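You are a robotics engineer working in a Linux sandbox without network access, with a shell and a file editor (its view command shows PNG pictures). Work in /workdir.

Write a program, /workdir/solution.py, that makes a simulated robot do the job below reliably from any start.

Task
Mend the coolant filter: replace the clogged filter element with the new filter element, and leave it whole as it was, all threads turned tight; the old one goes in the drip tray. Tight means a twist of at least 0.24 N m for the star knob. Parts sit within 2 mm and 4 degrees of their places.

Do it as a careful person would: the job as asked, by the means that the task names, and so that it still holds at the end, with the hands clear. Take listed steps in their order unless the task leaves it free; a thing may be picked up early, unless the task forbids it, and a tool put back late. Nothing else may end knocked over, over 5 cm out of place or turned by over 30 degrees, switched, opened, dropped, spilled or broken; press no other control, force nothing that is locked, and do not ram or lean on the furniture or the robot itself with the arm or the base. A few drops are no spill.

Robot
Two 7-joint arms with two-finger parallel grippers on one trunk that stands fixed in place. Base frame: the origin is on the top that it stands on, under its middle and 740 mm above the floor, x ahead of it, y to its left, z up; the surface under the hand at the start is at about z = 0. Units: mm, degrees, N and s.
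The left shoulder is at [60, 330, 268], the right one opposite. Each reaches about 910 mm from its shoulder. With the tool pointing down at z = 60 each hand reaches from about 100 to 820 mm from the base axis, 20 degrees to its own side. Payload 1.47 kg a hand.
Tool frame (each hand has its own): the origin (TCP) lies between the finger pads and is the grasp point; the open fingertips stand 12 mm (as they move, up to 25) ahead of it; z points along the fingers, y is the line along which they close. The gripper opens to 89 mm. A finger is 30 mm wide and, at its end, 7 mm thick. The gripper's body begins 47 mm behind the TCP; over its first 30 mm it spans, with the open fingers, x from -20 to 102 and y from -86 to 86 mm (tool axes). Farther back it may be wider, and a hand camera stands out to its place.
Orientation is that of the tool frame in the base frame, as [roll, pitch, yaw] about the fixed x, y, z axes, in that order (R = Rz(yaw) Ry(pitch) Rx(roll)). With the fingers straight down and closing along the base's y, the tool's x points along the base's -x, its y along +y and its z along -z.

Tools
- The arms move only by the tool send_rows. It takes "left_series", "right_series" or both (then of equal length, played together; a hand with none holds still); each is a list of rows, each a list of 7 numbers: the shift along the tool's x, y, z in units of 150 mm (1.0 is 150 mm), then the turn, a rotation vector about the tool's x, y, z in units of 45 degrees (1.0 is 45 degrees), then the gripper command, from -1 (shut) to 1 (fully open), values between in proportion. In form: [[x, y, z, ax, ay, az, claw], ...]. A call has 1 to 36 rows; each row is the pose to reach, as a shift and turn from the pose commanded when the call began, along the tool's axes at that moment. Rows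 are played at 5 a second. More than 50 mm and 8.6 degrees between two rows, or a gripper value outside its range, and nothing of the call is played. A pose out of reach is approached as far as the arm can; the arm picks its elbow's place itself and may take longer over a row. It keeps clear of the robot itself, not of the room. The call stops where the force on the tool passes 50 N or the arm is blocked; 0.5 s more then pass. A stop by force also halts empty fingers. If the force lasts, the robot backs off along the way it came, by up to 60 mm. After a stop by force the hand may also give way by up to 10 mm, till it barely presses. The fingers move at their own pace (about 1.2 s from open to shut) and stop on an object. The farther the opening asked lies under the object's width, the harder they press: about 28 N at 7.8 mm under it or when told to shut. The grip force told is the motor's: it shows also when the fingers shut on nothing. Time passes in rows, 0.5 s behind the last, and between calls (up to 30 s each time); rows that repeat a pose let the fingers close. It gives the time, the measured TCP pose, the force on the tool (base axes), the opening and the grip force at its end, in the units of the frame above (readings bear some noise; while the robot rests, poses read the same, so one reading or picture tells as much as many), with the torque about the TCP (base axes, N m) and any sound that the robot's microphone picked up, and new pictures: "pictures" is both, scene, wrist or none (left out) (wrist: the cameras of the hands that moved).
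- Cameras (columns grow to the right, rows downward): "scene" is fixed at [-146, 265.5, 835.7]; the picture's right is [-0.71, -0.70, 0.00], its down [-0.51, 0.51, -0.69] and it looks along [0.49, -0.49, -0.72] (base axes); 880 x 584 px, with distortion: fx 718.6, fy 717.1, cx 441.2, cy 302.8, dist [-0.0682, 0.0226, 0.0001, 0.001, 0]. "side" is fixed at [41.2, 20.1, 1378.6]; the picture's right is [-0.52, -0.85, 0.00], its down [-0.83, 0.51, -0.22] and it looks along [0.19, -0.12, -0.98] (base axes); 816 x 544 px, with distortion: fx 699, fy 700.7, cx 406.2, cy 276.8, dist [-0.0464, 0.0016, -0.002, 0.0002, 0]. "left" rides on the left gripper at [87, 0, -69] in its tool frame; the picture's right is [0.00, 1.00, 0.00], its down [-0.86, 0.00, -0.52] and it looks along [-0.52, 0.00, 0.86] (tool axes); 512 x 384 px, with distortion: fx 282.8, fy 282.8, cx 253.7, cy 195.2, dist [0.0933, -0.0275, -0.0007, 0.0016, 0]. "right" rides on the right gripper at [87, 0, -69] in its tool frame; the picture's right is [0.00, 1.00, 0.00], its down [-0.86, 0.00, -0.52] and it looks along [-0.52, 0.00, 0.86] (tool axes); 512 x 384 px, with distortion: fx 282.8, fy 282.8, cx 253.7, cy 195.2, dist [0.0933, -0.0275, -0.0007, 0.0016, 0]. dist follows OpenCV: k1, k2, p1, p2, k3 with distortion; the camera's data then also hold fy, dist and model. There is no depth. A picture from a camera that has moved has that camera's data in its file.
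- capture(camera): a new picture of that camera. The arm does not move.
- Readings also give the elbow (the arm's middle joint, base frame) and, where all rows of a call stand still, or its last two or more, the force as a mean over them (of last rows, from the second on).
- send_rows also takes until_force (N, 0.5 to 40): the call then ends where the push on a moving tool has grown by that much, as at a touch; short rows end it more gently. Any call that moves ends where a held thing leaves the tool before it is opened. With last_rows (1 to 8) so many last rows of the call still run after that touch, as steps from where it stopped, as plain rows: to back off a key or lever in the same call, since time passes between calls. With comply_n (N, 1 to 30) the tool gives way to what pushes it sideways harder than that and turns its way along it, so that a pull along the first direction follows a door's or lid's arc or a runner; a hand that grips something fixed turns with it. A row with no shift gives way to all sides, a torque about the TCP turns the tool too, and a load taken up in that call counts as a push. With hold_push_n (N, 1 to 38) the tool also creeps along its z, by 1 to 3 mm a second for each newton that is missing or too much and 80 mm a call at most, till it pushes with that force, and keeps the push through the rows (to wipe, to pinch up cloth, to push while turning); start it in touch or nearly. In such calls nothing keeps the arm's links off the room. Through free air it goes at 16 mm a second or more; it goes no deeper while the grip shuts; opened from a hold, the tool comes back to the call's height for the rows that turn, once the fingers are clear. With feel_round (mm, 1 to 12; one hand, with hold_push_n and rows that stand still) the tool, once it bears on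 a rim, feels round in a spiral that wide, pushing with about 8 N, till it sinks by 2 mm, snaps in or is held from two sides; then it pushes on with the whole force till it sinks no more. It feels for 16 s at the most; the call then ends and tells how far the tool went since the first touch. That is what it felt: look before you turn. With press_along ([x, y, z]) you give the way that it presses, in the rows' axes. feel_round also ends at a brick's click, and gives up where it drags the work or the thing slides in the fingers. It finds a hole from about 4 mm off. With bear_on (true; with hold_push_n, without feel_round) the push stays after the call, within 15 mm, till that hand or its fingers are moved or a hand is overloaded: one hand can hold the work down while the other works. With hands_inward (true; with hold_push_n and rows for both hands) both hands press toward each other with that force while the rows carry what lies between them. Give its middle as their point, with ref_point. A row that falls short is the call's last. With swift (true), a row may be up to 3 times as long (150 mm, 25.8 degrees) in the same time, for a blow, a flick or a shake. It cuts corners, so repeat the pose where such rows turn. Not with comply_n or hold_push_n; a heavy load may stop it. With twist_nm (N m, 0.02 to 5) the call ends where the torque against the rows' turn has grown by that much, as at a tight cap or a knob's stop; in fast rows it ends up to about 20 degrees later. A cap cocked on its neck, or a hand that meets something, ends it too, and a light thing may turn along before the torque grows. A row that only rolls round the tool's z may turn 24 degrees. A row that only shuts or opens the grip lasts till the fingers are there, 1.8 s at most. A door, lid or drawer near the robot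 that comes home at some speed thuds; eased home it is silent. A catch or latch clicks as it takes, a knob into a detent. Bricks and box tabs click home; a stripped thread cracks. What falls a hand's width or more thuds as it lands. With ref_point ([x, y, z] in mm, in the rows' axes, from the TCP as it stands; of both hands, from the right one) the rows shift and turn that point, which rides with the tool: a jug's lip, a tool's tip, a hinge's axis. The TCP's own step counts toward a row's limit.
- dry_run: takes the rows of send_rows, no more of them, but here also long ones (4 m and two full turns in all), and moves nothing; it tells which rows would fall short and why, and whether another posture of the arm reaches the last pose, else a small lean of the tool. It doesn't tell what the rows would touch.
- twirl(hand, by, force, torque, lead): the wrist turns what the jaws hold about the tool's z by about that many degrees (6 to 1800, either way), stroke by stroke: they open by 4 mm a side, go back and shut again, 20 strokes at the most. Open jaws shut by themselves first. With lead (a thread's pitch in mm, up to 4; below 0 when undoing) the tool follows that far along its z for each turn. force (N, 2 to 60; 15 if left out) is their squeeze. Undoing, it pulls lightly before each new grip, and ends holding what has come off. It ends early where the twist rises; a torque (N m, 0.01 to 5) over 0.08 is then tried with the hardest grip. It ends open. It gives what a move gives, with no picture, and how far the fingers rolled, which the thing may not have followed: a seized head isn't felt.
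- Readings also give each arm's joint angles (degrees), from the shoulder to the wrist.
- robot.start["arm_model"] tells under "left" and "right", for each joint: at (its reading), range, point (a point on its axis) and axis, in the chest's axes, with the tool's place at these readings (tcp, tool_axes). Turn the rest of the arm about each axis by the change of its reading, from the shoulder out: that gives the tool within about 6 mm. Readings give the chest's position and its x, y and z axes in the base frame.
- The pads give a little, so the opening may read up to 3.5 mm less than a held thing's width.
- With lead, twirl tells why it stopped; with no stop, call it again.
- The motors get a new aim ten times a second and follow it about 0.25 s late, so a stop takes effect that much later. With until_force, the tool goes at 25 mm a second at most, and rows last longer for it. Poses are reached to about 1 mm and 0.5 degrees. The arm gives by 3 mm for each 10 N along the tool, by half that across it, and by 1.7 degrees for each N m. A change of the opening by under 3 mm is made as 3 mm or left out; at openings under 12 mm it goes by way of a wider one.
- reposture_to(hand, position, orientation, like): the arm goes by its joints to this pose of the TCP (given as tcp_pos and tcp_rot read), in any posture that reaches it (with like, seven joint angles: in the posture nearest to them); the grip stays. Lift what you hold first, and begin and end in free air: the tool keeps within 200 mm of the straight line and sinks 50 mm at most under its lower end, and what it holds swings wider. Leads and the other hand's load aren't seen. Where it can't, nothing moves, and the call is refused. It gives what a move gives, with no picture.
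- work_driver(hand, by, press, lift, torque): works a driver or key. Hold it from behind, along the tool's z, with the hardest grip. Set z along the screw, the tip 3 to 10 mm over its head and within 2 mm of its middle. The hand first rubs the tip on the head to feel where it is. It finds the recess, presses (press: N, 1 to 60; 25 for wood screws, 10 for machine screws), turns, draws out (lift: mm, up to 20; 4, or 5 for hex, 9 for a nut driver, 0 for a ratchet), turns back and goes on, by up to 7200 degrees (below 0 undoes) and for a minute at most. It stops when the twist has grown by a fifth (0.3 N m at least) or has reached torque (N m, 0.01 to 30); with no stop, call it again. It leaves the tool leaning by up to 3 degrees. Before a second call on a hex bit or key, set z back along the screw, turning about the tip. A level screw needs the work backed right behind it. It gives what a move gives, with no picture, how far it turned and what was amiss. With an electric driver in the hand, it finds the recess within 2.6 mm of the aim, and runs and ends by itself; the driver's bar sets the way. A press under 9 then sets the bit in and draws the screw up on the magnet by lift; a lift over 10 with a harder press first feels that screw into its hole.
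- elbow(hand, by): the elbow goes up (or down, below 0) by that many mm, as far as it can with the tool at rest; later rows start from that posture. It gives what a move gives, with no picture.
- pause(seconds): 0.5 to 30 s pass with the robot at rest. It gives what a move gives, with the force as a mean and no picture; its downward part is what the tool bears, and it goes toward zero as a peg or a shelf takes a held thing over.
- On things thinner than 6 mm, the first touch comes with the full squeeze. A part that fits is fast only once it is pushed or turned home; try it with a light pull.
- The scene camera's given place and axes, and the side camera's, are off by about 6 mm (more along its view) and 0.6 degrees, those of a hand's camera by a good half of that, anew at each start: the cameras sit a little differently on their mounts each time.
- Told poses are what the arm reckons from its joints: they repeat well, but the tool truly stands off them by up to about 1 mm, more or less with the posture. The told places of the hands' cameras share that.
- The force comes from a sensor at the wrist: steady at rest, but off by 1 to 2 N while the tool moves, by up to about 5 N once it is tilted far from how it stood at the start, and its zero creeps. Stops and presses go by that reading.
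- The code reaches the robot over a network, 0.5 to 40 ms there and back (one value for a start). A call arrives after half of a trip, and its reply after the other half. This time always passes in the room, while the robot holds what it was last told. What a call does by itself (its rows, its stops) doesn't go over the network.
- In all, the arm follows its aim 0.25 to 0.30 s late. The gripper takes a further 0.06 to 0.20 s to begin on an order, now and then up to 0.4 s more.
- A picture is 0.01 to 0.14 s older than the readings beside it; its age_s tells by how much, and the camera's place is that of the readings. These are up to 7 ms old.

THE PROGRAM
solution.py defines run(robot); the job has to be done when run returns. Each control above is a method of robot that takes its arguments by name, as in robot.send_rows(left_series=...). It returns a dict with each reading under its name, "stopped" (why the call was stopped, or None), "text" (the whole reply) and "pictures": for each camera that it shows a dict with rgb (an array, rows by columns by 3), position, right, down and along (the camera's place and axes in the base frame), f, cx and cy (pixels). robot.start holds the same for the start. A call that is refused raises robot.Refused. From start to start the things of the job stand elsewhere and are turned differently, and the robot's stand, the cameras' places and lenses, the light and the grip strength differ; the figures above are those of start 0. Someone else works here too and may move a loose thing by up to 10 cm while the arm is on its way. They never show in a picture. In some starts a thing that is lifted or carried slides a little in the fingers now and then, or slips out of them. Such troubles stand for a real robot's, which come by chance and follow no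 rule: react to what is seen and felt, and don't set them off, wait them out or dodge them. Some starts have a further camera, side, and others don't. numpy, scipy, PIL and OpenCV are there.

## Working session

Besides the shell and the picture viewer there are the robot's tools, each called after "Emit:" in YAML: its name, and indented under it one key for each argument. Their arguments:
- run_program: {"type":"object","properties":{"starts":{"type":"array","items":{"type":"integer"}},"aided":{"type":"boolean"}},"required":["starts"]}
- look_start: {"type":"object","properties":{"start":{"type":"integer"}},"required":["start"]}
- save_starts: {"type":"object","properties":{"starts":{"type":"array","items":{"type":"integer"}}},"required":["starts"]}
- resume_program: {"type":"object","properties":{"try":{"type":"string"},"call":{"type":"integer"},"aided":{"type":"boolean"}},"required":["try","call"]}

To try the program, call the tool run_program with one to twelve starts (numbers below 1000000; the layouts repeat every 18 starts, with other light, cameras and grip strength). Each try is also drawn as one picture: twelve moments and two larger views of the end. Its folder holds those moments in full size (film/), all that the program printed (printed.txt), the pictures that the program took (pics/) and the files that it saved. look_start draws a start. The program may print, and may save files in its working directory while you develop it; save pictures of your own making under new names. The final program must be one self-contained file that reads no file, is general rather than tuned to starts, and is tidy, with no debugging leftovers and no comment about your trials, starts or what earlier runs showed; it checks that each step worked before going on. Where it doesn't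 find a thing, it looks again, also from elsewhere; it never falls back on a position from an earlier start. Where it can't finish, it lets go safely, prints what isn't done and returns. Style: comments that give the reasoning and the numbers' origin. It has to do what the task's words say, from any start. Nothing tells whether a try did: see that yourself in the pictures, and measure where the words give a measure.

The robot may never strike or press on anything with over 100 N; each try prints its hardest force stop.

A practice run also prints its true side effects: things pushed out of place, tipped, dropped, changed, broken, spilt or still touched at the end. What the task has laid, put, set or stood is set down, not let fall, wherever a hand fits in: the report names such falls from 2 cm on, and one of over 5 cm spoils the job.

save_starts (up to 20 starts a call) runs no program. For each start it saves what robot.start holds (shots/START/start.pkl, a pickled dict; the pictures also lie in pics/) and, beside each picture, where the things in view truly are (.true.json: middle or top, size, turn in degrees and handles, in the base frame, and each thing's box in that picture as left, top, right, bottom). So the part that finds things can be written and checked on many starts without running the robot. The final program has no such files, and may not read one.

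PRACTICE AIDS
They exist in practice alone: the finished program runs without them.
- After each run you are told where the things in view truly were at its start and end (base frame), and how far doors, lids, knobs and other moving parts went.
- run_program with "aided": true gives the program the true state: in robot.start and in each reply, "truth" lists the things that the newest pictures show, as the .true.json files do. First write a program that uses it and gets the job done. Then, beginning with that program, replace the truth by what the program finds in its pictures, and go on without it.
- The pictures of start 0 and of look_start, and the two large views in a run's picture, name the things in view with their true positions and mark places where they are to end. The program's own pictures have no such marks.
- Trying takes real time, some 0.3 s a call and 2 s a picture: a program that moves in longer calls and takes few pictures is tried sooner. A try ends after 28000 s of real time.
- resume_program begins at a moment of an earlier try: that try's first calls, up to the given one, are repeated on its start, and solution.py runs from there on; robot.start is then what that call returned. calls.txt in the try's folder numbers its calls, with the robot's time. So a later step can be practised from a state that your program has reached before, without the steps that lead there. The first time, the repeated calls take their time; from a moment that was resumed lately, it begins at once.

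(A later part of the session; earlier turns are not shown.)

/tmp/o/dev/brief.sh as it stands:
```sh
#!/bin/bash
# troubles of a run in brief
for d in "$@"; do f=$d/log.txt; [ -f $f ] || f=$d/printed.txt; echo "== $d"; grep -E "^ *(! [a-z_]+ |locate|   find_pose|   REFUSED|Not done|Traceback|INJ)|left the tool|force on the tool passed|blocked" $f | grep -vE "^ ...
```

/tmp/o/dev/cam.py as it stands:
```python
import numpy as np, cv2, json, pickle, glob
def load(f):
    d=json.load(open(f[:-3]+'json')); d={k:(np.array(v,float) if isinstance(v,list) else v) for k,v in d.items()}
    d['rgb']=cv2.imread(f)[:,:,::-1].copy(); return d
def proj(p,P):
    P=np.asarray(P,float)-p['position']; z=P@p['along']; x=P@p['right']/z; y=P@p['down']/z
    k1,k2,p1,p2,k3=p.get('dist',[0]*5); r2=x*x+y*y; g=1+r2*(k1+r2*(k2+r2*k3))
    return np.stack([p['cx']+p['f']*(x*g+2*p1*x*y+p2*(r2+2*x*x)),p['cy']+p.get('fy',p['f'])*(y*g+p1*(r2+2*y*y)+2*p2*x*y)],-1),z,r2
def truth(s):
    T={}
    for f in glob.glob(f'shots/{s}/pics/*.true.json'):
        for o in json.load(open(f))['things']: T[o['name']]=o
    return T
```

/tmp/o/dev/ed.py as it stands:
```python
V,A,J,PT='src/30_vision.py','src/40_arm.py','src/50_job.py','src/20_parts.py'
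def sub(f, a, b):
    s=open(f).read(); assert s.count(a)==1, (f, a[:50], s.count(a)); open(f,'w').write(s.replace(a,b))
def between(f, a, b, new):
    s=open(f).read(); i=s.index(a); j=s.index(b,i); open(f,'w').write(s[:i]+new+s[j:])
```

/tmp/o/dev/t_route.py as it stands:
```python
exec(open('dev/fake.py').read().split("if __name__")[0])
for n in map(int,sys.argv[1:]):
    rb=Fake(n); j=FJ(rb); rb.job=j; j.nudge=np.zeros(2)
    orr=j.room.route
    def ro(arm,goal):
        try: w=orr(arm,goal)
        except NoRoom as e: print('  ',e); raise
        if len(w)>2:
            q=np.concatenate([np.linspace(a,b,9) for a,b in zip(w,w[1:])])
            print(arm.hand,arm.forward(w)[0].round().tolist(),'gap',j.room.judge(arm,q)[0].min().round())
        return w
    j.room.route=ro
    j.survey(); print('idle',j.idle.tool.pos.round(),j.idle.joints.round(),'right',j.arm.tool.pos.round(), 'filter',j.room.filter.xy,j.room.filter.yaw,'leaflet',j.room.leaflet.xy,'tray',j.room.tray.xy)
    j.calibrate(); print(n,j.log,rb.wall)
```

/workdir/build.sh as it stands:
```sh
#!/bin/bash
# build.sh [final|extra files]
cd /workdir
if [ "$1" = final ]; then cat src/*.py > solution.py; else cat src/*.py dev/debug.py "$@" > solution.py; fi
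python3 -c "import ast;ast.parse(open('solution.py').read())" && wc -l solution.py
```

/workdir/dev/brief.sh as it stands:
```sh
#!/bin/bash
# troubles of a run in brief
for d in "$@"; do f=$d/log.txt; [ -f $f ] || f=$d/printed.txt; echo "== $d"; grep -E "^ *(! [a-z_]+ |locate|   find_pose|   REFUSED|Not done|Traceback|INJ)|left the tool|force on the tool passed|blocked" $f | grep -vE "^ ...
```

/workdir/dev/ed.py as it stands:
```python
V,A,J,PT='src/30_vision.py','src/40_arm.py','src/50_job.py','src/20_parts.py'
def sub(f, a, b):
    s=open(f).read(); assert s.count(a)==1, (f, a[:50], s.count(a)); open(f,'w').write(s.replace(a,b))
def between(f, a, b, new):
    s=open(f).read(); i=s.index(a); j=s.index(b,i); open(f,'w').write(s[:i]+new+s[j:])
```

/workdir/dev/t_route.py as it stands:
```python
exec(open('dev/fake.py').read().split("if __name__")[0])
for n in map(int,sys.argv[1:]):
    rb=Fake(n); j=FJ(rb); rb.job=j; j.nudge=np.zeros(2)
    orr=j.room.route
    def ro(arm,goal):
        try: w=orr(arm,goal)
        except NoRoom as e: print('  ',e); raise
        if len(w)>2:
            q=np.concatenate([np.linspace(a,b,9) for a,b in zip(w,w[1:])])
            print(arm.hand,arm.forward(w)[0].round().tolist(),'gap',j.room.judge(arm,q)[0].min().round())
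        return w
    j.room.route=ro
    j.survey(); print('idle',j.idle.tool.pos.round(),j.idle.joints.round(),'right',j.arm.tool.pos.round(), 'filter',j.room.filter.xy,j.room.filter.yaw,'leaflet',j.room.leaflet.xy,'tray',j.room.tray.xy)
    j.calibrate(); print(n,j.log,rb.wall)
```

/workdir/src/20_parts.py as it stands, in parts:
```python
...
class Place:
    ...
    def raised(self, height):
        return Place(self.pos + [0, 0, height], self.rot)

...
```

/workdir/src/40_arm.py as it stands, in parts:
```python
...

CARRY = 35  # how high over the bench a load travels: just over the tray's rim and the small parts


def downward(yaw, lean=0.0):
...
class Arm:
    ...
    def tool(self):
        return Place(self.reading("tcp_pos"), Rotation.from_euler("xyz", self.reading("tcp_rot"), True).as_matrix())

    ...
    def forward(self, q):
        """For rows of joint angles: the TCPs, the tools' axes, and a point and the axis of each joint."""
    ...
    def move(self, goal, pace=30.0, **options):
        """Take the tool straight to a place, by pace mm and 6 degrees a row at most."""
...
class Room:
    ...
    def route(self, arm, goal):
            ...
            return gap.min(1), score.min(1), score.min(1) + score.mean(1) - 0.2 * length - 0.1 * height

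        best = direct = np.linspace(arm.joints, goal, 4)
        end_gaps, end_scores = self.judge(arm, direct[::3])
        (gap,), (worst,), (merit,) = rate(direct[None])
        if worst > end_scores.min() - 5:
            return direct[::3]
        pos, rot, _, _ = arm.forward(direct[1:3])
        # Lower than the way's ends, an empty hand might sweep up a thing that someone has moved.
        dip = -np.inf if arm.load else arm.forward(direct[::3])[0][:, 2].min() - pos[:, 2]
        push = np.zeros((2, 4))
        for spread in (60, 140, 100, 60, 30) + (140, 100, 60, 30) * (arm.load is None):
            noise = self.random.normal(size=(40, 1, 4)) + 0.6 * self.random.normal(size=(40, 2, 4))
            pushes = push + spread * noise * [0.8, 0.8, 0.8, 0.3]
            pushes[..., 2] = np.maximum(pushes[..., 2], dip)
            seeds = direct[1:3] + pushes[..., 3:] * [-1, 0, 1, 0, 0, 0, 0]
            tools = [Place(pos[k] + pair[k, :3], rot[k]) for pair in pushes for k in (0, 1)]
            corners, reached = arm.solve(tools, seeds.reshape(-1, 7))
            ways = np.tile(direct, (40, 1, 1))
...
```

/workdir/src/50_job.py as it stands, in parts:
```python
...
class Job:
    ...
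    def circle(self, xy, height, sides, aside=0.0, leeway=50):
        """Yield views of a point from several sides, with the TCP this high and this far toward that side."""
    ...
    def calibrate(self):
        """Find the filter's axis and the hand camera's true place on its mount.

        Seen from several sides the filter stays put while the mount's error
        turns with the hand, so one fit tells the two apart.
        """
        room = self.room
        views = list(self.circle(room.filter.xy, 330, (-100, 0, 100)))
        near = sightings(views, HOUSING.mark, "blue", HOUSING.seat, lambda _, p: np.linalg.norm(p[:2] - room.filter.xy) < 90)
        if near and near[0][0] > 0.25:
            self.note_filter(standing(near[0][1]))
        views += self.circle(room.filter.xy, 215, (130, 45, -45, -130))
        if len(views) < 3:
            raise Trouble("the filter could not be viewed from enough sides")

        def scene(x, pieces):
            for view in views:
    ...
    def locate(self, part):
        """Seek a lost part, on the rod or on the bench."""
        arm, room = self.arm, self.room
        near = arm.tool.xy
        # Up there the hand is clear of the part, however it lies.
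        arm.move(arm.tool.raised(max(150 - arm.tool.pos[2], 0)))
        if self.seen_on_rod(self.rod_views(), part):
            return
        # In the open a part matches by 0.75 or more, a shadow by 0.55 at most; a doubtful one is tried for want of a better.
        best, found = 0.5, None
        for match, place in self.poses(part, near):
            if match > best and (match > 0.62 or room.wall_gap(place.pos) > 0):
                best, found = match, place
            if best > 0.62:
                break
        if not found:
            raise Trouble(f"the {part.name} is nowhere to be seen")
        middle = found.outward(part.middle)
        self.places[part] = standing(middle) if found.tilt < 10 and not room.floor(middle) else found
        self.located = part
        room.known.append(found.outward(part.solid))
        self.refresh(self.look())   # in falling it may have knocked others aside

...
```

```bash
cd /workdir; python3 - <<'E'
exec(open('dev/ed.py').read())
sub(A,'''        # Lower than the way's ends, an empty hand might sweep up a thing that someone has moved.
        dip = -np.inf if arm.load else arm.forward(direct[::3])[0][:, 2].min() - pos[:, 2]
''','''        # Someone may have moved a thing, so an empty hand doesn't dive to where it could sweep one up.
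        dip = -np.inf if arm.load else min(OVERHEAD, *arm.forward(direct[::3])[0][:, 2]) - pos[:, 2]
''')
sub(A,'''CARRY = 35  # how high over the bench a load travels: just over the tray's rim and the small parts
''','''CARRY = 35      # how high over the bench a load travels: just over the tray's rim and the small parts
OVERHEAD = 150  # with the TCP this high, the fingertips (25 mm) clear the longest part (100 mm corner to corner)
''')
sub(J,'''        # Up there the hand is clear of the part, however it lies.
        arm.move(arm.tool.raised(max(150 - arm.tool.pos[2], 0)))
''','''        arm.move(arm.tool.raised(max(OVERHEAD - arm.tool.pos[2], 0)))
''')
E
python3 dev/t_route.py 14; for n in 0 1 2 3 4 5 6 7 8 9 10 11 12 13 15 16 17; do python3 dev/t_route.py $n | tail -1; done
```

```text
idle [230.  36. 540.] [ 60. -12.   0.  75.   0. 116.   0.] right [ 326. -330.  357.] filter [ 80. 190.] 0.0 leaflet [314. 316.] tray [ 270. -286.]
right [[326.0, -330.0, 357.0], [180.0, -102.0, 219.0], [64.0, 168.0, 186.0], [80.0, 190.0, 330.0]] gap 9.0
right [[80.0, 190.0, 330.0], [-21.0, 142.0, 280.0], [26.0, 168.0, 326.0], [80.0, 190.0, 330.0]] gap 16.0
right [[80.0, 190.0, 330.0], [-35.0, 139.0, 414.0], [2.0, 147.0, 416.0], [78.0, 150.0, 215.0]] gap 24.0
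right [[78.0, 150.0, 215.0], [70.0, 136.0, 201.0], [113.0, 139.0, 185.0], [78.0, 150.0, 215.0]] gap 27.0
right [[78.0, 150.0, 215.0], [119.0, 85.0, 150.0], [128.0, 75.0, 150.0], [78.0, 150.0, 215.0]] gap 27.0
right [[78.0, 150.0, 215.0], [38.0, 97.0, 150.0], [46.0, 128.0, 232.0], [80.0, 190.0, 215.0]] gap 26.0
14 ['views 3+4'] (2, 'cal', 'R', 5, [20, -47, 28, 152, 44, 74, 130])
0 ['views 3+4'] (149, 'idle', 'B', 21, [30, 5, 0, 56, 0, 119, 0])
1 ['views 3+4'] (24, 'cal', 'R', 5, [57, -22, -19, 122, -7, 79, -140])
2 ['views 3+4'] (12, 'cal', 'R', 5, [57, -25, -20, 123, -8, 81, -140])
3 ['views 3+4'] (31, 'cal', 'R', 5, [56, -21, -18, 114, -6, 86, -140])
4 ['views 3+4'] (11, 'cal', 'R', 5, [46, -16, -8, 118, -2, 78, -141])
5 ['views 3+4'] (43, 'cal', 'R', 5, [55, -18, -17, 106, -5, 92, -141])
6 ['views 3+4'] (127, 'idle', 'B', 21, [36, 6, 1, 67, 0, 106, 37])
7 ['views 3+4'] (54, 'cal', 'R', 5, [52, -16, -14, 104, -4, 92, -141])
8 ['views 3+4'] (170, 'idle', 'B', 1, [45, 4, 7, 95, -1, 82, -118])
9 ['views 3+4'] (119, 'cal', 'R', 27, [-60, -30, 28, 126, 14, 81, 143])
10 ['views 3+4'] (170, 'idle', 'B', 1, [45, 2, 5, 96, 0, 82, -124])
11 ['views 3+4'] (154, 'idle', 'B', 21, [38, 3, 1, 69, 0, 108, 39])
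12 ['views 3+4'] (-12, 'cal', 'R', 6, [66, -50, -35, 124, -26, 100, -142])
13 ['views 3+4'] (67, 'cal', 'R', 3, [50, -18, 10, 93, 3, 105, 12])
15 ['views 3+4'] (20, 'cal', 'R', 6, [74, -54, -35, 119, -29, 107, -138])
16 ['views 3+4'] (113, 'cal', 'R', 27, [-60, -33, 28, 115, 15, 95, 146])
17 ['views 3+4'] (120, 'idle', 'B', 1, [46, -1, 11, 90, 0, 91, -124])
```

```bash
cd /workdir; python3 - <<'E'
exec(open('dev/ed.py').read())
sub(J,'''        room = self.room
        views = list(self.circle(room.filter.xy, 330, (-100, 0, 100)))
        near =''','''        room = self.room
        views = list(self.circle(room.filter.xy, 330, (-100, 0, 100))) or list(self.circle(room.filter.xy, 260, (-100, 100)))
        near =''')
E
./build.sh; for n in 2 12 15; do python3 dev/fake.py $n | cut -c1-330; done
```

```text
1730 solution.py
2 ok wall (12, 'cal', 'R', 5) gap (8, 'pick pressure plate') short 0 moves 86 strokes [(16, 10), (16, 50)] feet n56 hi17 mean 64 min 26 max 171 views 3+4 kn(270,-50) co(190,0) ho(360,0) pl(120,110) el(446,-247) 16
12 ok wall (-12, 'cal', 'R', 6) gap (8, 'pick pressure plate') short 0 moves 90 strokes [(16, 5), (16, 65)] feet n64 hi16 mean 59 min 25 max 158 views 3+4 kn(119,110) co(330,-60) ho(200,180) pl(320,-210) el(549,-333) 15
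15 ok wall (20, 'cal', 'R', 6) gap (8, 'pick pressure plate') short 0 moves 92 strokes [(16, 9), (16, 69)] feet n70 hi15 mean 57 min 29 max 158 views 3+4 kn(309,-69) co(330,-170) ho(190,120) pl(280,10) el(472,-241) 15
```

Emit:
run_program:
  starts: [3156,3175,3194,3213,3232,3251,3270,3289,3308,3327,3346,3365]

```text
start 3156: the program ran to its end; ended at 909 s after 519 calls; force stops 0; side effects: none; picture: runs/072_start3156/film.png
truly, at the start (base frame, mm): new filter element middle [148.0, -183.0, 28.0], turned 83.0 degrees; filter housing middle [180.0, -60.0, 71.0], turned -90.0 degrees; sealing collar middle [180.0, -60.0, 116.0], turned -90.0 degrees; star knob middle [180.0, -60.0, 132.0], turned -90.0 degrees; tray top [379.0, -391.0, 4.0], turned -125.0 degrees; leaflet middle [499.0, -43.0, 133.0], turned -82.0 degrees; drip tray middle [379.0, -391.0, 15.0], turned -125.0 degrees
truly, at the end (base frame, mm): new filter element middle [180.0, -60.0, 64.0], turned 143.0 degrees; filter housing middle [180.0, -60.0, 71.0], turned -70.0 degrees; sealing collar middle [180.0, -60.0, 117.0], turned -90.0 degrees; star knob middle [180.0, -60.0, 132.0], turned -67.0 degrees; tray top [379.0, -391.0, 4.0], turned -125.0 degrees; leaflet middle [499.0, -43.0, 133.0], turned -82.0 degrees

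start 3175: the program ran to its end; ended at 982 s after 555 calls; force stops 0; side effects: none; picture: runs/072_start3175/film.png
truly, at the start (base frame, mm): new filter element middle [222.0, -70.0, 28.0], turned 30.0 degrees; filter housing middle [230.0, 140.0, 71.0], turned -90.0 degrees; sealing collar middle [230.0, 140.0, 116.0], turned -90.0 degrees; star knob middle [230.0, 140.0, 132.0], turned -90.0 degrees; tray top [469.0, -108.0, 4.0], turned -104.0 degrees; leaflet middle [445.0, 278.0, 133.0], turned -106.0 degrees; drip tray middle [469.0, -108.0, 15.0], turned -104.0 degrees
truly, at the end (base frame, mm): new filter element middle [230.0, 140.0, 64.0], turned 70.0 degrees; filter housing middle [230.0, 140.0, 71.0], turned -40.0 degrees; sealing collar middle [230.0, 140.0, 117.0], turned -62.0 degrees; star knob middle [230.0, 140.0, 132.0], turned -27.0 degrees; tray top [469.0, -108.0, 4.0], turned -104.0 degrees; leaflet middle [445.0, 278.0, 133.0], turned -106.0 degrees; drip tray middle [469.0, -108.0, 15.0], turned -104.0 degrees

start 3194: the program ran to its end; ended at 1136 s after 626 calls; force stops 0; side effects: none; picture: runs/072_start3194/film.png
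truly, at the start (base frame, mm): new filter element middle [290.0, -309.0, 28.0], turned -116.0 degrees; filter housing middle [347.0, -233.0, 71.0], turned -45.0 degrees; sealing collar middle [347.0, -233.0, 116.0], turned -45.0 degrees; star knob middle [347.0, -233.0, 132.0], turned -45.0 degrees; tray top [524.0, -274.0, 4.0], turned -67.0 degrees; leaflet middle [576.0, 0.0, 133.0], turned -48.0 degrees; drip tray middle [524.0, -274.0, 15.0], turned -67.0 degrees
truly, at the end (base frame, mm): new filter element middle [347.0, -233.0, 64.0], turned 0.0 degrees; filter housing middle [347.0, -233.0, 71.0], turned -26.0 degrees; sealing collar middle [346.0, -233.0, 117.0], turned -13.0 degrees; star knob middle [347.0, -233.0, 132.0], turned 33.0 degrees; clogged filter element middle [527.0, -275.0, 32.0], turned -66.0 degrees; tray top [524.0, -274.0, 4.0], turned -67.0 degrees; drip tray middle [524.0, -274.0, 15.0], turned -67.0 degrees; leaflet middle [576.0, 0.0, 133.0], turned -48.0 degrees

start 3213: the program ran to its end; ended at 935 s after 538 calls; force stops 0; side effects: none; picture: runs/072_start3213/film.png
truly, at the start (base frame, mm): new filter element middle [100.0, -136.0, 28.0], turned 125.0 degrees; filter housing middle [180.0, -10.0, 71.0], turned -90.0 degrees; sealing collar middle [180.0, -10.0, 116.0], turned -90.0 degrees; star knob middle [180.0, -10.0, 132.0], turned -90.0 degrees; tray top [459.0, -401.0, 4.0], turned -66.0 degrees; leaflet middle [522.0, 75.0, 133.0], turned -87.0 degrees; drip tray middle [459.0, -401.0, 15.0], turned -66.0 degrees
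truly, at the end (base frame, mm): new filter element middle [180.0, -10.0, 64.0], turned 165.0 degrees; filter housing middle [180.0, -10.0, 71.0], turned -80.0 degrees; sealing collar middle [180.0, -10.0, 117.0], turned -71.0 degrees; star knob middle [180.0, -10.0, 132.0], turned -51.0 degrees; clogged filter element middle [468.0, -405.0, 32.0], turned -151.0 degrees; tray top [459.0, -401.0, 4.0], turned -66.0 degrees; leaflet middle [522.0, 75.0, 133.0], turned -87.0 degrees

start 3232: the program ran to its end; ended at 933 s after 543 calls; force stops 0; side effects: none; picture: runs/072_start3232/film.png
truly, at the start (base frame, mm): new filter element middle [523.0, -256.0, 28.0], turned 141.0 degrees; filter housing middle [347.0, -233.0, 71.0], turned -45.0 degrees; sealing collar middle [347.0, -233.0, 116.0], turned -45.0 degrees; star knob middle [347.0, -233.0, 132.0], turned -45.0 degrees; tray top [770.0, -332.0, 4.0], turned -39.0 degrees; leaflet middle [611.0, -6.0, 133.0], turned -49.0 degrees
truly, at the end (base frame, mm): new filter element middle [347.0, -233.0, 64.0], turned 161.0 degrees; filter housing middle [346.0, -233.0, 71.0], turned -36.0 degrees; sealing collar middle [347.0, -233.0, 117.0], turned -57.0 degrees; star knob middle [347.0, -233.0, 132.0], turned 33.0 degrees; tray top [770.0, -332.0, 4.0], turned -39.0 degrees; leaflet middle [611.0, -6.0, 133.0], turned -49.0 degrees

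start 3251: the program ran to its end; ended at 1024 s after 585 calls; force stops 0; side effects: none; picture: runs/072_start3251/film.png
truly, at the start (base frame, mm): new filter element middle [220.0, -236.0, 28.0], turned 160.0 degrees; filter housing middle [180.0, -110.0, 71.0], turned -90.0 degrees; sealing collar middle [180.0, -110.0, 116.0], turned -90.0 degrees; star knob middle [180.0, -110.0, 132.0], turned -90.0 degrees; tray top [377.0, -464.0, 4.0], turned -88.0 degrees; drip tray middle [377.0, -464.0, 15.0], turned -88.0 degrees; leaflet middle [535.0, -81.0, 133.0], turned -97.0 degrees
truly, at the end (base frame, mm): new filter element middle [180.0, -110.0, 64.0], turned -157.0 degrees; filter housing middle [180.0, -110.0, 71.0], turned -101.0 degrees; sealing collar middle [180.0, -110.0, 117.0], turned -110.0 degrees; star knob middle [180.0, -110.0, 132.0], turned -68.0 degrees; leaflet middle [535.0, -81.0, 133.0], turned -97.0 degrees

start 3270: the program ran to its end; ended at 942 s after 531 calls; force stops 0; side effects: none; picture: runs/072_start3270/film.png
truly, at the start (base frame, mm): new filter element middle [236.0, -122.0, 28.0], turned -60.0 degrees; filter housing middle [230.0, 40.0, 71.0], turned -90.0 degrees; star knob middle [230.0, 40.0, 132.0], turned -90.0 degrees; tray top [549.0, -333.0, 4.0], turned -119.0 degrees; leaflet middle [483.0, 60.0, 133.0], turned -85.0 degrees; drip tray middle [549.0, -333.0, 15.0], turned -119.0 degrees
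truly, at the end (base frame, mm): new filter element middle [230.0, 40.0, 64.0], turned -39.0 degrees; filter housing middle [230.0, 40.0, 71.0], turned -91.0 degrees; star knob middle [230.0, 40.0, 132.0], turned 14.0 degrees; clogged filter element middle [554.0, -335.0, 32.0], turned 150.0 degrees; tray top [549.0, -333.0, 4.0], turned -119.0 degrees; leaflet middle [483.0, 60.0, 133.0], turned -85.0 degrees

start 3289: the program ran to its end; ended at 1183 s after 685 calls; force stops 0; side effects: none; picture: runs/072_start3289/film.png
truly, at the start (base frame, mm): new filter element middle [222.0, 52.0, 28.0], turned 164.0 degrees; filter housing middle [130.0, 140.0, 71.0], turned -90.0 degrees; sealing collar middle [130.0, 140.0, 116.0], turned -90.0 degrees; star knob middle [130.0, 140.0, 132.0], turned -90.0 degrees; tray top [170.0, -114.0, 4.0], turned 116.0 degrees; leaflet middle [502.0, 93.0, 133.0], turned -88.0 degrees
truly, at the end (base frame, mm): new filter element middle [130.0, 140.0, 64.0], turned -176.0 degrees; filter housing middle [130.0, 140.0, 71.0], turned -90.0 degrees; sealing collar middle [130.0, 140.0, 117.0], turned -112.0 degrees; star knob middle [130.0, 140.0, 132.0], turned 89.0 degrees; clogged filter element middle [178.0, -122.0, 32.0], turned -150.0 degrees; tray top [171.0, -114.0, 4.0], turned 116.0 degrees; drip tray middle [171.0, -114.0, 15.0], turned 116.0 degrees; leaflet middle [502.0, 93.0, 133.0], turned -88.0 degrees

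start 3308: the program ran to its end; ended at 1408 s after 907 calls; force stops 0; side effects: none; picture: runs/072_start3308/film.png
truly, at the start (base frame, mm): new filter element middle [132.0, -69.0, 28.0], turned 150.0 degrees; filter housing middle [80.0, 190.0, 71.0], turned -90.0 degrees; star knob middle [80.0, 190.0, 132.0], turned -90.0 degrees; tray top [270.0, -286.0, 4.0], turned -69.0 degrees; leaflet middle [314.0, 316.0, 133.0], turned -87.0 degrees; drip tray middle [270.0, -286.0, 15.0], turned -69.0 degrees
truly, at the end (base frame, mm): new filter element middle [80.0, 190.0, 64.0], turned 70.0 degrees; filter housing middle [80.0, 190.0, 71.0], turned -109.0 degrees; star knob middle [80.0, 190.0, 132.0], turned -142.0 degrees; clogged filter element middle [270.0, -290.0, 32.0], turned -88.0 degrees; tray top [270.0, -286.0, 4.0], turned -69.0 degrees; leaflet middle [314.0, 316.0, 133.0], turned -87.0 degrees

start 3327: the program ran to its end; ended at 1093 s after 618 calls; force stops 0; side effects: none; picture: runs/072_start3327/film.png
truly, at the start (base frame, mm): new filter element middle [200.0, -134.0, 28.0], turned -22.0 degrees; filter housing middle [180.0, -10.0, 71.0], turned -90.0 degrees; sealing collar middle [180.0, -10.0, 116.0], turned -90.0 degrees; star knob middle [180.0, -10.0, 132.0], turned -90.0 degrees; tray top [472.0, -241.0, 4.0], turned -136.0 degrees; leaflet middle [491.0, 124.0, 133.0], turned -86.0 degrees; drip tray middle [472.0, -241.0, 15.0], turned -136.0 degrees
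truly, at the end (base frame, mm): new filter element middle [180.0, -10.0, 64.0], turned -23.0 degrees; filter housing middle [180.0, -10.0, 71.0], turned -91.0 degrees; star knob middle [180.0, -10.0, 132.0], turned -48.0 degrees; clogged filter element middle [475.0, -236.0, 32.0], turned -170.0 degrees; tray top [472.0, -241.0, 4.0], turned -136.0 degrees; leaflet middle [491.0, 124.0, 133.0], turned -86.0 degrees; drip tray middle [472.0, -241.0, 15.0], turned -136.0 degrees

start 3346: the program ran to its end; ended at 905 s after 519 calls; force stops 0; side effects: none; picture: runs/072_start3346/film.png
truly, at the start (base frame, mm): new filter element middle [210.0, -85.0, 28.0], turned -175.0 degrees; filter housing middle [180.0, 40.0, 71.0], turned -90.0 degrees; star knob middle [180.0, 40.0, 132.0], turned -90.0 degrees; tray top [396.0, -367.0, 4.0], turned -67.0 degrees; leaflet middle [482.0, 87.0, 133.0], turned -86.0 degrees; drip tray middle [396.0, -367.0, 15.0], turned -67.0 degrees
truly, at the end (base frame, mm): new filter element middle [180.0, 40.0, 64.0], turned -155.0 degrees; filter housing middle [180.0, 40.0, 71.0], turned -100.0 degrees; star knob middle [180.0, 40.0, 132.0], turned -28.0 degrees; clogged filter element middle [401.0, -362.0, 32.0], turned -170.0 degrees; tray top [396.0, -367.0, 4.0], turned -67.0 degrees; leaflet middle [482.0, 87.0, 133.0], turned -86.0 degrees

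start 3365: the program ran to its end; ended at 963 s after 549 calls; force stops 0; side effects: none; picture: runs/072_start3365/film.png
truly, at the start (base frame, mm): new filter element middle [230.0, -129.0, 28.0], turned 137.0 degrees; filter housing middle [276.0, -233.0, 71.0], turned -45.0 degrees; sealing collar middle [276.0, -233.0, 116.0], turned -45.0 degrees; star knob middle [276.0, -233.0, 132.0], turned -45.0 degrees; tray top [735.0, -401.0, 4.0], turned -47.0 degrees; leaflet middle [412.0, -35.0, 133.0], turned -41.0 degrees
truly, at the end (base frame, mm): new filter element middle [276.0, -233.0, 64.0], turned 77.0 degrees; filter housing middle [276.0, -233.0, 71.0], turned -55.0 degrees; sealing collar middle [276.0, -233.0, 117.0], turned -45.0 degrees; star knob middle [276.0, -233.0, 132.0], turned -18.0 degrees; clogged filter element middle [741.0, -397.0, 32.0], turned 35.0 degrees; tray top [735.0, -401.0, 4.0], turned -47.0 degrees; leaflet middle [412.0, -35.0, 133.0], turned -41.0 degrees
```

```bash
cd /workdir; N=24 W=150 dev/brief.sh runs/072_*; grep -h -A0 "twists" runs/072_*/log.txt | cut -c1-120; grep -c "^Done" runs/072_*/log.txt
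```

```text
== runs/072_start3156
   find_pose 1 4 views [ 358.2 -381.9] (0.79 P(358.3 -384.8 4.6 y8 t0.0)) 
 locate OLD = None P(358.3 -384.8 4.6 y8 t0.0) mid [ 358.3 -384.8   32.6] az 8 TRUE 
== runs/072_start3175
== runs/072_start3194
 ! unscrew Lost the knob does not come to the end of its thread
locate KNOB = None P(348.6 -231.5 127.0 y0 t0.0) mid [ 348.6 -231.5  137.9] az 0 TRUE 
== runs/072_start3213
   REFUSED reposture_to it found no way there; nothing moved
== runs/072_start3232
== runs/072_start3251
 ! bring_over Lost the new element slipped out
! thread Lost the new element slipped out
   find_pose 1 4 views [ 278.7 -247.8] (0.91 P(277.7 -253.8 0.6 y85 t0.0)) 
locate NEW = None P(279.0 -255.0 0.0 y0 t0.0) mid [ 279. -255.   28.] az 0 TRUE 
   find_pose 2 4 views [272.9  10.5] (0.88 P(271.5 11.1 0.5 y10 t0.0)) 
locate PLATE = None P(273.0 10.7 0.0 y0 t0.0) mid [273.   10.7   7. ] az 0 TRUE 
== runs/072_start3270
== runs/072_start3289
  ! bring_over Lost the star knob slipped out
 ! start_thread Lost the star knob slipped out
! screw_on Lost the star knob slipped out
   find_pose 1 4 views [227.7  67.9] (0.81 P(226.9 67.7 23.6 y-56 t0.2)) 
locate KNOB = None P(226.9 67.7 23.6 y-56 t0.2) mid [226.9  67.7  12.7] az -56 TRUE 
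! park Lost the star knob may not stand as it should
   find_pose 2 4 views [298.5 -42.4] (0.81 P(306.0 -57.9 18.7 y-59 t89.6)) 
locate KNOB = None P(306.0 -57.9 18.7 y-59 t89.6) mid [300.4 -48.5  18.6] az 121 TRUE 
! park Lost the star knob may not stand as it should
   find_pose 3 4 views [299.7 -50.7] (0.85 P(300.0 -52.8 -0.4 y20 t0.3)) 
locate KNOB = None P(300.2 -53.5 0.0 y-2 t0.0) mid [300.2 -53.5  10.9] az 0 TRUE 
== runs/072_start3308
   REFUSED reposture_to it found no way there; nothing moved
! park Lost the filter housing may not stand as it should
   find_pose 1 4 views [ 369.6 -229.7] (0.89 P(369.6 -227.4 -1.3 y59 t0.0)) holes 0.77 0.15
locate HOUSING = None P(369.8 -228.1 0.0 y-0 t0.0) mid [ 369.8 -228.1   41. ] az 0 TRUE 
   REFUSED reposture_to it found no way there; nothing moved
 ! bring_over NoRoom the right arm would meet the robot
   REFUSED reposture_to it found no way there; nothing moved
 ! bring_over NoRoom the right arm would meet the robot
! park Lost the pressure plate may not stand as it should
   find_pose 2 3 views [ 401.5 -107.1] (0.85 P(401.7 -108.5 -0.4 y-106 t3.1)) 
locate PLATE = None P(399.3 -107.6 0.0 y-0 t0.0) mid [ 399.3 -107.6    7. ] az 0 TRUE 
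 ! bring_over Lost the filter housing slipped out
! thread Lost the filter housing slipped out
   find_pose 3 4 views [227.8   8.4] (0.89 P(222.4 4.1 -1.9 y113 t0.0)) holes 0.80 0.15
locate HOUSING = None P(221.5 4.0 0.0 y0 t0.0) mid [221.5   4.   41. ] az 0 TRUE 
== runs/072_start3327
! park Lost the filter housing may not stand as it should
   find_pose 1 4 views [298.   11.6] (0.87 P(290.5 12.1 0.0 y27 t0.0)) holes 0.60 0.15
locate HOUSING = None P(293.1 11.7 0.0 y0 t0.0) mid [293.1  11.7  41. ] az 0 TRUE 
 ! bring_over Lost the pressure plate slipped out
! thread Lost the pressure plate slipped out
   find_pose 2 4 views [168.8  86.6] (0.82 P(169.3 86.5 1.1 y-88 t0.2)) 
locate PLATE = None P(171.9 86.2 0.0 y0 t0.0) mid [171.9  86.2   7. ] az 0 TRUE 
== runs/072_start3346
== runs/072_start3365
 ! reach_for Lost the star knob does not stand as it did
   find_pose 1 4 views [ 353.7 -303.4] (0.84 P(352.9 -301.4 0.8 y25 t0.0)) 
locate KNOB = None P(353.5 -303.1 0.0 y60 t0.0) mid [ 353.5 -303.1   10.9] az 0 TRUE 
   twists [0.06, 0.14, 0.18, 0.22, 0.29, 0.32, 0.37, 0.44, 0.45] [0.45, 0.72, 0.18, 0.63, 0.14, 0.6] op 34.6
--
   twists [0.13, 0.15, 0.2, 0.29, 0.33, 0.3, 0.37, 0.41, 0.44] [0.7, 0.61, 0.29, 0.34, 0.43, 0.26] op 34.8
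--
   twists [0.09, 0.24, 0.15, 0.27, 0.32, 0.35, 0.39, 0.43, 0.49] [0.74, 0.44, 0.62, 0.33, 0.36, 0.46] op 35.0
--
   twists [0.16, 0.15, 0.21, 0.27, 0.31, 0.36, 0.39, 0.36, 0.45, 0.55] [0.98, 0.65, 0.3, 0.62, 0.55, 0.23] op 35.3
--
   twists [0.08, 0.23, 0.27, 0.28, 0.3, 0.36, 0.39, 0.44, 0.48] [0.81, 0.48, 0.38, 0.58, 0.2, 0.4] op 34.8
--
   twists [0.1, 0.1, 0.18, 0.2, 0.25, 0.36, 0.37, 0.38, 0.65] [0.88, 0.67, 0.63, 0.57, 0.57, 0.56] op 34.7
--
   twists [0.16, 0.21, 0.26, 0.29, 0.35, 0.38, 0.42, 0.46] [0.84, 0.62, 0.43, 0.26, 0.27, 0.34] op 34.9
--
   twists [0.12, 0.17, 0.25, 0.34, 0.38, 0.38, 0.34, 0.42, 0.42, 0.49] [0.98, 0.4, 0.71, 0.11, 0.67, 0.07] op 34.9
--
   twists [0.14, 0.16, 0.26, 0.31, 0.35, 0.38, 0.45, 0.42] [0.64, 0.38, 0.22, 0.29, 0.45, 0.55] op 34.7
--
   twists [0.12, 0.19, 0.22, 0.26, 0.28, 0.32, 0.38, 0.45, 0.52] [0.93, 0.4, 0.65, 0.22, 0.55, 0.34] op 34.8
--
   twists [0.09, 0.11, 0.19, 0.26, 0.3, 0.36, 0.39, 0.43, 0.45] [0.72, 0.48, 0.47, 0.31, 0.32, 0.42] op 34.8
--
   twists [0.06, 0.14, 0.17, 0.25, 0.19, 0.31, 0.42, 0.49] [0.79, 0.72, 0.64, 0.49, 0.17, 0.12] op 34.8
runs/072_start3156/log.txt:1
runs/072_start3175/log.txt:1
runs/072_start3194/log.txt:1
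runs/072_start3213/log.txt:1
runs/072_start3232/log.txt:1
runs/072_start3251/log.txt:1
runs/072_start3270/log.txt:1
runs/072_start3289/log.txt:1
runs/072_start3308/log.txt:1
runs/072_start3327/log.txt:1
runs/072_start3346/log.txt:1
runs/072_start3365/log.txt:1
```

```bash
cd /workdir; sed -n 1,75p runs/072_start3194/log.txt | cut -c1-190
```

```text
Finding the things
> survey call 0
survey = None P(343.9 -229.9 0.0 y0 t0.0)P(528.1 -275.5 0.0 y24 t0.0)P(291.2 -311.1 0.0 y0 t0.0)P(570.0 5.0 0.0 y40 t0.0)
> calibrate call 3
calibrate = None P(348.6 -231.5 0.0 y45 t0.0)[1.19, -1.18, 2.21, 0.04, 0.5, 0.13]P(348.0 -232.7 121.0 y45 t0.0)
Taking the star knob off
> pick KNOB call 17
   lastlook KNOB match 0.86 shift [1.  0.7]
 reach_for KNOB =  P(349.0 -232.0 121.0 y45 t0.0) q[ -8 -30  26 155  16  53  21] lean -0
 > unscrew  call 23
  #26 elbow t45 P(348.9 -232.3 152.3 y-135 t0.3) op 52.1 F [-0.2  0.1  0.1]   [-12 -31  31 155  20  54 138]
   stroke 29 t52 119 P(344.0 -232.5 152.3 y-16 t0.6) op 34.6 F [-16.9   1.3   7.2] Tz -0.05 [ 10 -28   9 156   6  52  30] 
  #30 send_rows t53 P(344.0 -232.5 152.3 y-16 t0.6) op 34.6 F [-1.   0.3  0.6] stopped in row 5 TOUCH  
   stroke 35 t66 239 P(343.8 -232.4 154.2 y-16 t0.5) op 34.6 F [-19.1   1.    8.5] Tz -0.05 [  9 -28  10 156   6  53  30] 
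  #36 send_rows t67 P(343.8 -232.4 154.2 y-16 t0.5) op 34.6 F [-1.4 -0.2  0.8] stopped in row 5 TOUCH  
   stroke 41 t80 359 P(344.6 -232.5 154.3 y-16 t0.5) op 34.6 F [-15.1  -0.6   6.9] Tz -0.05 [  8 -28  10 156   6  53  30] 
  #42 send_rows t82 P(344.6 -232.6 154.3 y-16 t0.4) op 34.6 F [-0.4  1.1  0.1] stopped in row 5 TOUCH  
   stroke 47 t94 479 P(344.6 -232.5 154.6 y-16 t0.2) op 34.6 F [-13.   -1.7   6. ] Tz -0.05 [  8 -29  11 156   7  52  29] 
  #48 send_rows t95 P(344.6 -232.6 154.6 y-16 t0.2) op 34.6 F [-1.1 -0.4  0.6] stopped in row 5 TOUCH  
   stroke 53 t108 599 P(344.7 -232.5 154.4 y-16 t0.3) op 34.6 F [-12.9  -0.9   5.7] Tz -0.04 [  7 -28  12 156   7  53  30] 
  #54 send_rows t109 P(344.7 -232.6 154.4 y-16 t0.3) op 34.6 F [ 0.8  0.5 -0.1] stopped in row 5 TOUCH  
   stroke 59 t122 718 P(344.6 -232.4 154.7 y-16 t0.6) op 34.6 F [-14.8   1.1   6.3] Tz -0.05 [  7 -28  12 156   7  53  29] 
  #60 send_rows t122 P(344.6 -232.4 154.7 y-16 t0.6) op 34.6 F [-0.5  0.5  0.6] stopped in row 2 TOUCH  
   stroke 65 t135 838 P(344.7 -232.7 155.3 y-16 t0.7) op 34.6 F [-17.1  -2.1   8.9] Tz -0.05 [  7 -28  12 156   7  53  30] 
  #66 send_rows t136 P(344.7 -232.7 155.3 y-16 t0.7) op 34.6 F [-0.7  0.2 -0.1] stopped in row 1 TOUCH  
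   stroke 71 t148 958 P(344.1 -232.3 155.6 y-16 t0.7) op 34.6 F [-15.6   1.2   5.8] Tz -0.05 [  7 -29  12 156   7  53  30] 
  #72 send_rows t149 P(344.1 -232.3 155.6 y-16 t0.8) op 34.6 F [-1.1  0.6  0. ] stopped in row 2 TOUCH  
   stroke 77 t162 1078 P(344.3 -232.3 156.2 y-16 t0.7) op 34.6 F [-15.4   0.9   6.6] Tz -0.03 [  7 -29  12 156   7  54  30] 
  #78 send_rows t162 P(344.3 -232.4 156.2 y-16 t0.8) op 34.6 F [-0.9  0.3  0.3] stopped in row 1 TOUCH  
  #81 elbow t169 P(344.2 -232.7 156.2 y-136 t0.9) op 53.2 F [ 0.2  0.1 -0.1]   [-12 -32  30 155  19  56 140]
   stroke 84 t176 1198 P(344.3 -232.5 156.4 y-17 t0.4) op 34.6 F [-13.1   0.    5.6] Tz -0.05 [ 11 -28   8 156   5  53  32] 
  #85 send_rows t176 P(344.3 -232.5 156.4 y-17 t0.4) op 34.6 F [-0.7  0.8  0.2] stopped in row 1 TOUCH  
   stroke 90 t189 1318 P(344.2 -232.2 157.3 y-17 t0.7) op 34.6 F [-17.3   0.9   7.1] Tz -0.05 [ 10 -28   9 155   5  54  31] 
  #91 send_rows t190 P(344.1 -232.2 157.3 y-17 t0.7) op 34.6 F [-0.7 -0.1  0.1] stopped in row 4 TOUCH  
   stroke 96 t203 1438 P(344.4 -232.5 157.7 y-17 t0.6) op 34.6 F [-18.6   0.7   8.4] Tz -0.02 [  9 -29  10 156   6  54  31] 
  #97 send_rows t204 P(344.4 -232.5 157.7 y-17 t0.6) op 34.6 F [-1.3  0.2  0.3] stopped in row 2 TOUCH  
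   stroke 102 t216 1557 P(344.9 -232.5 157.2 y-17 t0.6) op 34.6 F [-14.4   2.8   5.7] Tz -0.05 [  8 -28  11 155   6  53  31] 
  #103 send_rows t218 P(344.8 -232.5 157.2 y-17 t0.6) op 34.6 F [-1.   0.3 -0.1] stopped in row 4 TOUCH  
   stroke 108 t230 1677 P(344.3 -232.7 158.9 y-17 t0.6) op 34.6 F [-15.7  -2.8   6.7] Tz -0.06 [  8 -29  11 155   6  54  31] 
  #109 send_rows t232 P(344.2 -232.7 158.9 y-17 t0.6) op 34.6 F [-1.4 -0.6 -0.2] stopped in row 4 TOUCH  
   stroke 114 t244 1797 P(344.5 -232.2 158.1 y-18 t0.7) op 34.6 F [-19.1  -2.4   9.4] Tz -0.05 [  8 -29  11 155   7  54  31] 
  #115 send_rows t245 P(344.5 -232.3 158.1 y-18 t0.8) op 34.6 F [-1.7  0.   0.5] stopped in row 1 TOUCH  
   stroke 120 t257 1917 P(344.4 -232.5 159.4 y-17 t0.4) op 34.6 F [-18.5   0.9   7.5] Tz -0.01 [  8 -29  11 155   7  54  31] 
  #121 send_rows t258 P(344.5 -232.5 159.4 y-17 t0.6) op 34.6 F [-1.4  0.3  0. ] stopped in row 4 TOUCH  
  #124 elbow t265 P(344.6 -232.4 159.3 y-137 t0.6) op 53.2 F [-0.5  0.2 -0.3]   [-10 -32  28 155  18  56 141]
   stroke 127 t272 2037 P(345.4 -232.3 159.6 y-18 t0.8) op 34.6 F [-13.4  -0.4   6. ] Tz -0.02 [ 12 -28   7 155   4  54  33] 
  #128 send_rows t273 P(345.3 -232.5 159.6 y-18 t0.7) op 34.6 F [-1.2  0.4 -0.1] stopped in row 4 TOUCH  
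   stroke 133 t286 2157 P(345.3 -232.5 159.8 y-17 t0.7) op 34.6 F [-13.4  -1.5   5.8] Tz -0.03 [ 11 -28   8 155   5  54  32] 
  #134 send_rows t287 P(345.2 -232.5 159.9 y-17 t0.7) op 34.6 F [-1.5 -0.2  0.1] stopped in row 4 TOUCH  
   stroke 139 t300 2277 P(345.3 -232.5 160.9 y-17 t0.9) op 34.6 F [-13.   -0.3   5.2] Tz -0.03 [ 10 -28   9 155   5  54  32] 
  #140 send_rows t301 P(345.3 -232.5 161.0 y-17 t1.1) op 34.6 F [-1.1 -0.1 -0.2] stopped in row 5 TOUCH  
   stroke 145 t314 2397 P(345.5 -232.4 160.7 y-17 t0.7) op 34.6 F [-12.8  -1.    5.7] Tz -0.03 [ 10 -28   9 155   5  54  32] 
  #146 send_rows t315 P(345.4 -232.5 160.8 y-17 t0.8) op 34.6 F [-1.   0.1 -0.1] stopped in row 5 TOUCH  
   stroke 151 t328 2517 P(345.2 -232.3 161.1 y-17 t1.0) op 34.6 F [-12.2  -0.1   5. ] Tz -0.03 [  9 -28  10 155   6  55  32] 
  #152 send_rows t329 P(345.0 -232.4 161.1 y-17 t0.8) op 34.6 F [-1.2  0.4  0. ] stopped in row 5 TOUCH  
   stroke 157 t342 2637 P(345.3 -232.2 162.0 y-17 t0.8) op 34.6 F [-12.1  -0.8   5.8] Tz -0.03 [  9 -29  10 155   6  55  31] 
  #158 send_rows t343 P(345.2 -232.3 162.1 y-17 t0.8) op 34.6 F [-0.5  0.3 -0.1] stopped in row 5 TOUCH  
   stroke 163 t356 2757 P(345.2 -232.3 161.9 y-16 t1.3) op 34.6 F [-14.7  -1.5   7.2] Tz -0.04 [  8 -28  10 154   6  55  30] 
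  #164 send_rows t357 P(345.1 -232.3 161.9 y-16 t1.3) op 34.6 F [-1.2  0.2  0. ] stopped in row 4 TOUCH  
   stroke 169 t370 2877 P(345.7 -232.7 163.0 y-16 t1.1) op 34.6 F [-11.8  -0.5   5.7] Tz -0.03 [  8 -28  10 154   6  55  30] 
  #170 send_rows t371 P(345.6 -232.7 163.1 y-16 t1.2) op 34.6 F [-1.2  0.6  0.1] stopped in row 5 TOUCH  
   stroke 175 t384 2997 P(345.2 -232.5 163.1 y-16 t0.7) op 34.6 F [-12.4  -1.1   5.8] Tz -0.03 [  8 -29  10 155   6  55  30] 
  #176 send_rows t385 P(345.2 -232.5 163.2 y-16 t0.9) op 34.6 F [-0.9  0.2  0.2] stopped in row 5 TOUCH  
   stroke 181 t398 3117 P(345.9 -232.5 162.8 y-16 t0.9) op 34.6 F [-10.3   0.7   4.7] Tz -0.02 [  8 -29  11 154   6  55  30] 
  #182 send_rows t399 P(345.7 -232.5 162.8 y-16 t0.6) op 34.6 F [-1.1  0.7  0.2] stopped in row 4 TOUCH  
  #185 elbow t406 P(345.8 -232.6 162.4 y-136 t0.7) op 52.4 F [-0.3  0.3 -0.1]   [-10 -32  28 154  17  56 140]
   stroke 188 t413 3237 P(345.7 -232.8 164.0 y-16 t0.8) op 34.6 F [-9.7  0.4  4.1] Tz -0.02 [ 13 -29   6 154   4  55  32] 
  #189 send_rows t414 P(345.6 -232.9 164.3 y-16 t0.8) op 34.6 F [-0.9  0.8 -0.3] stopped in row 5 TOUCH  
   stroke 194 t427 3357 P(345.3 -232.5 164.1 y-16 t0.9) op 34.6 F [-12.6  -1.1   6.3] Tz -0.03 [ 12 -29   7 154   4  55  31] 
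  #195 send_rows t428 P(345.2 -232.6 164.2 y-16 t0.9) op 34.6 F [-0.9  0.3  0.4] stopped in row 5 TOUCH  
 ! unscrew Lost the knob does not come to the end of its thread
! pick Lost the knob does not come to the end of its thread
  Trying again, because the knob does not come to the end of its thread.
> locate KNOB call 197
 seen_on_rod (  ) KNOB = True P(348.6 -231.5 127.0 y0 t0.0)
```

```bash
cd /workdir; for s in 3156 3175 3232 3251; do echo $s; grep -n -A12 "> discard" runs/072_start$s/log.txt | grep -E "discard|let_go" | cut -c1-120; ls runs/072_start$s/pics | grep -c png; done; ls runs/072_start3175 runs/072_start3175/film; cat dev/tools_of.py
```

```text
3156
102:> discard call 217
111- let_go = P(378.9 -392.7 5.3 y-40 t0.5) 
48
3175
113:> discard call 250
37
3232
111:> discard call 240
37
3251
104:> discard call 219
63
runs/072_start3175:
calls.txt
film
film.png
log.txt
pics
printed.txt
solution.py

runs/072_start3175/film:
00_0s.png
01_36s.png
02_74s.png
03_116s.png
04_166s.png
05_246s.png
06_308s.png
07_425s.png
08_583s.png
09_718s.png
10_844s.png
11_982s.png
import sys,glob,json,numpy as np
sys.path.insert(0,'/workdir/dev')
from traytest import load
for f in sorted(glob.glob('runs/%s/pics/*_right.png'%sys.argv[1])):
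    n=int(f.split('/')[-1][:3])
    if int(sys.argv[2])<=n<=int(sys.argv[3]):
        v,t=load(f); print(n,t.pos.round().astype(int),round(t.yaw),end=' | ')
```

```bash
cd /workdir; sed -n 76,100p runs/072_start3194/log.txt | cut -c1-190; echo; for d in runs/072_*; do echo $d $(grep -E "^ROD" $d/log.txt | cut -c1-120) $(awk '/> unscrew/{f=1} f&&/stroke/{l=$4" "$12$13$14$15} /^ROD|! unscrew/{if(f)print l; f=0}' $d/log.txt); done
```

```text
locate KNOB = None P(348.6 -231.5 127.0 y0 t0.0) mid [ 348.6 -231.5  137.9] az 0 TRUE 
> pick KNOB call 204
   lastlook KNOB match 0.86 shift [-0.3 -0.2]
 reach_for KNOB =  P(348.3 -231.7 127.0 y-15 t0.0) q[ 16 -28   3 155   2  53  32] lean -0
 > unscrew  call 210
   stroke 215 t461 120 P(345.3 -232.4 159.1 y-15 t0.9) op 34.6 F [-8.  -2.1  2.2] Tz -0.02 [ 16 -28   3 155   2  54  32] 
> park call 218
     carry t468 [ 366. -182.] dq 3 del 5 dp 1 foot 135
     carry t471 [ 376. -127.] dq 0 del 0 dp 1 foot 35
     carry t474 [374. -70.] dq 9 del 5 dp 1 foot 35
     carry t476 [362. -14.] dq 7 del 6 dp 1 foot 35
     carry t479 [443. -77.] dq 1 del 2 dp 0 foot 36
     carry t482 [ 410. -100.] dq 0 del 1 dp 0 foot 35
 bring_over .. .. (0.00) 35.07 30 = P(410.0 -100.0 31.0 y30 t0.1)  q[ 35   7  -2 139   1  34   3]
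  #233 send_rows t487 P(410.8 -100.3 31.2 y30 t0.2) op 34.6 F [-0.3  0.2  0.5] stopped in row 11 TOUCH  
 lower P(410.0 -100.0 31.0 y30 t0.1) = 0.20 
 let_go = P(410.7 -100.2 0.2 y30 t0.2) 
Taking the sealing collar off
> pick COLLAR call 235
   lastlook COLLAR match 0.67 shift [-0.9 -0.5]
 reach_for COLLAR =  P(347.8 -232.0 112.0 y0 t0.0) q[ 18 -26   1 157   0  48  -1] lean -0
> park call 245
     carry t506 [ 373. -175.] dq 5 del 8 dp 1 foot 136
     carry t510 [ 390. -113.] dq 1 del 2 dp 1 foot 46
     carry t512 [394. -45.] dq 0 del 0 dp 0 foot 44

runs/072_start3156 ROD cal [182. -60.5] felt [180.7 -60.2] seen [181.9 -60.1] bias(tool) [ 0.6 1. -0. ] res 0.08 32 2040 F[0.0.80.4]
runs/072_start3175 ROD cal [230.8 139. ] felt [230. 140.2] seen [230.7 139.2] bias(tool) [-0.5 1. 0. ] res 0.15 38 2399 F[1.35.2
runs/072_start3194 3357 F[-12.6-1.16.3]
runs/072_start3213 ROD cal [179.2 -11.6] felt [179.7 -10.1] seen [179.4 -10.8] bias(tool) [-0.7 0. -0. ] res 0.13 32 2039 F[0.50.0.4]
runs/072_start3232 ROD cal [ 345.6 -233.4] felt [ 346.6 -233.2] seen [ 345.7 -233.2] bias(tool) [-0.9 0.3 0. ] res 0.10 32 2037 F[4.4-2.2
runs/072_start3251 ROD cal [ 181.4 -110.1] felt [ 180.3 -109.9] seen [ 181.6 -109.4] bias(tool) [ 1.1 0.8 -0. ] res 0.12 32 2039 F[-3.2-2.71.3]
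runs/072_start3270 ROD cal [231.2 40.6] felt [230. 39.9] seen [230.7 41. ] bias(tool) [1.3 0. 0. ] res 0.10 32 2037 F[-5.-3.30.2]
runs/072_start3289 ROD cal [131.4 139.8] felt [129.9 140.1] seen [131.1 141. ] bias(tool) [1.4 0.5 0. ] res 0.10 32 2038 F[-3.71.21.8]
runs/072_start3308 ROD cal [ 80.3 192. ] felt [ 80.1 190.2] seen [ 80.6 190.9] bias(tool) [-0.3 -0.8 -0. ] res 0.12 68 2038 F[-2.8-2.31.2]
runs/072_start3327 ROD cal [180.9 -8.8] felt [179.9 -9.8] seen [181.2 -8.4] bias(tool) [1.9 0.4 0. ] res 0.10 32 2037 F[-5.6-7.3.6]
runs/072_start3346 ROD cal [178.8 40.5] felt [179.8 39.8] seen [178.8 40.2] bias(tool) [-0.2 -1.1 0. ] res 0.11 32 2041 F[2.5-1.8
runs/072_start3365 ROD cal [ 277.5 -232.7] felt [ 275.9 -233.4] seen [ 276.9 -232.5] bias(tool) [ 1.4 0.1 -0. ] res 0.12 32 2037 F[-3.7-4.8-0.1]
```

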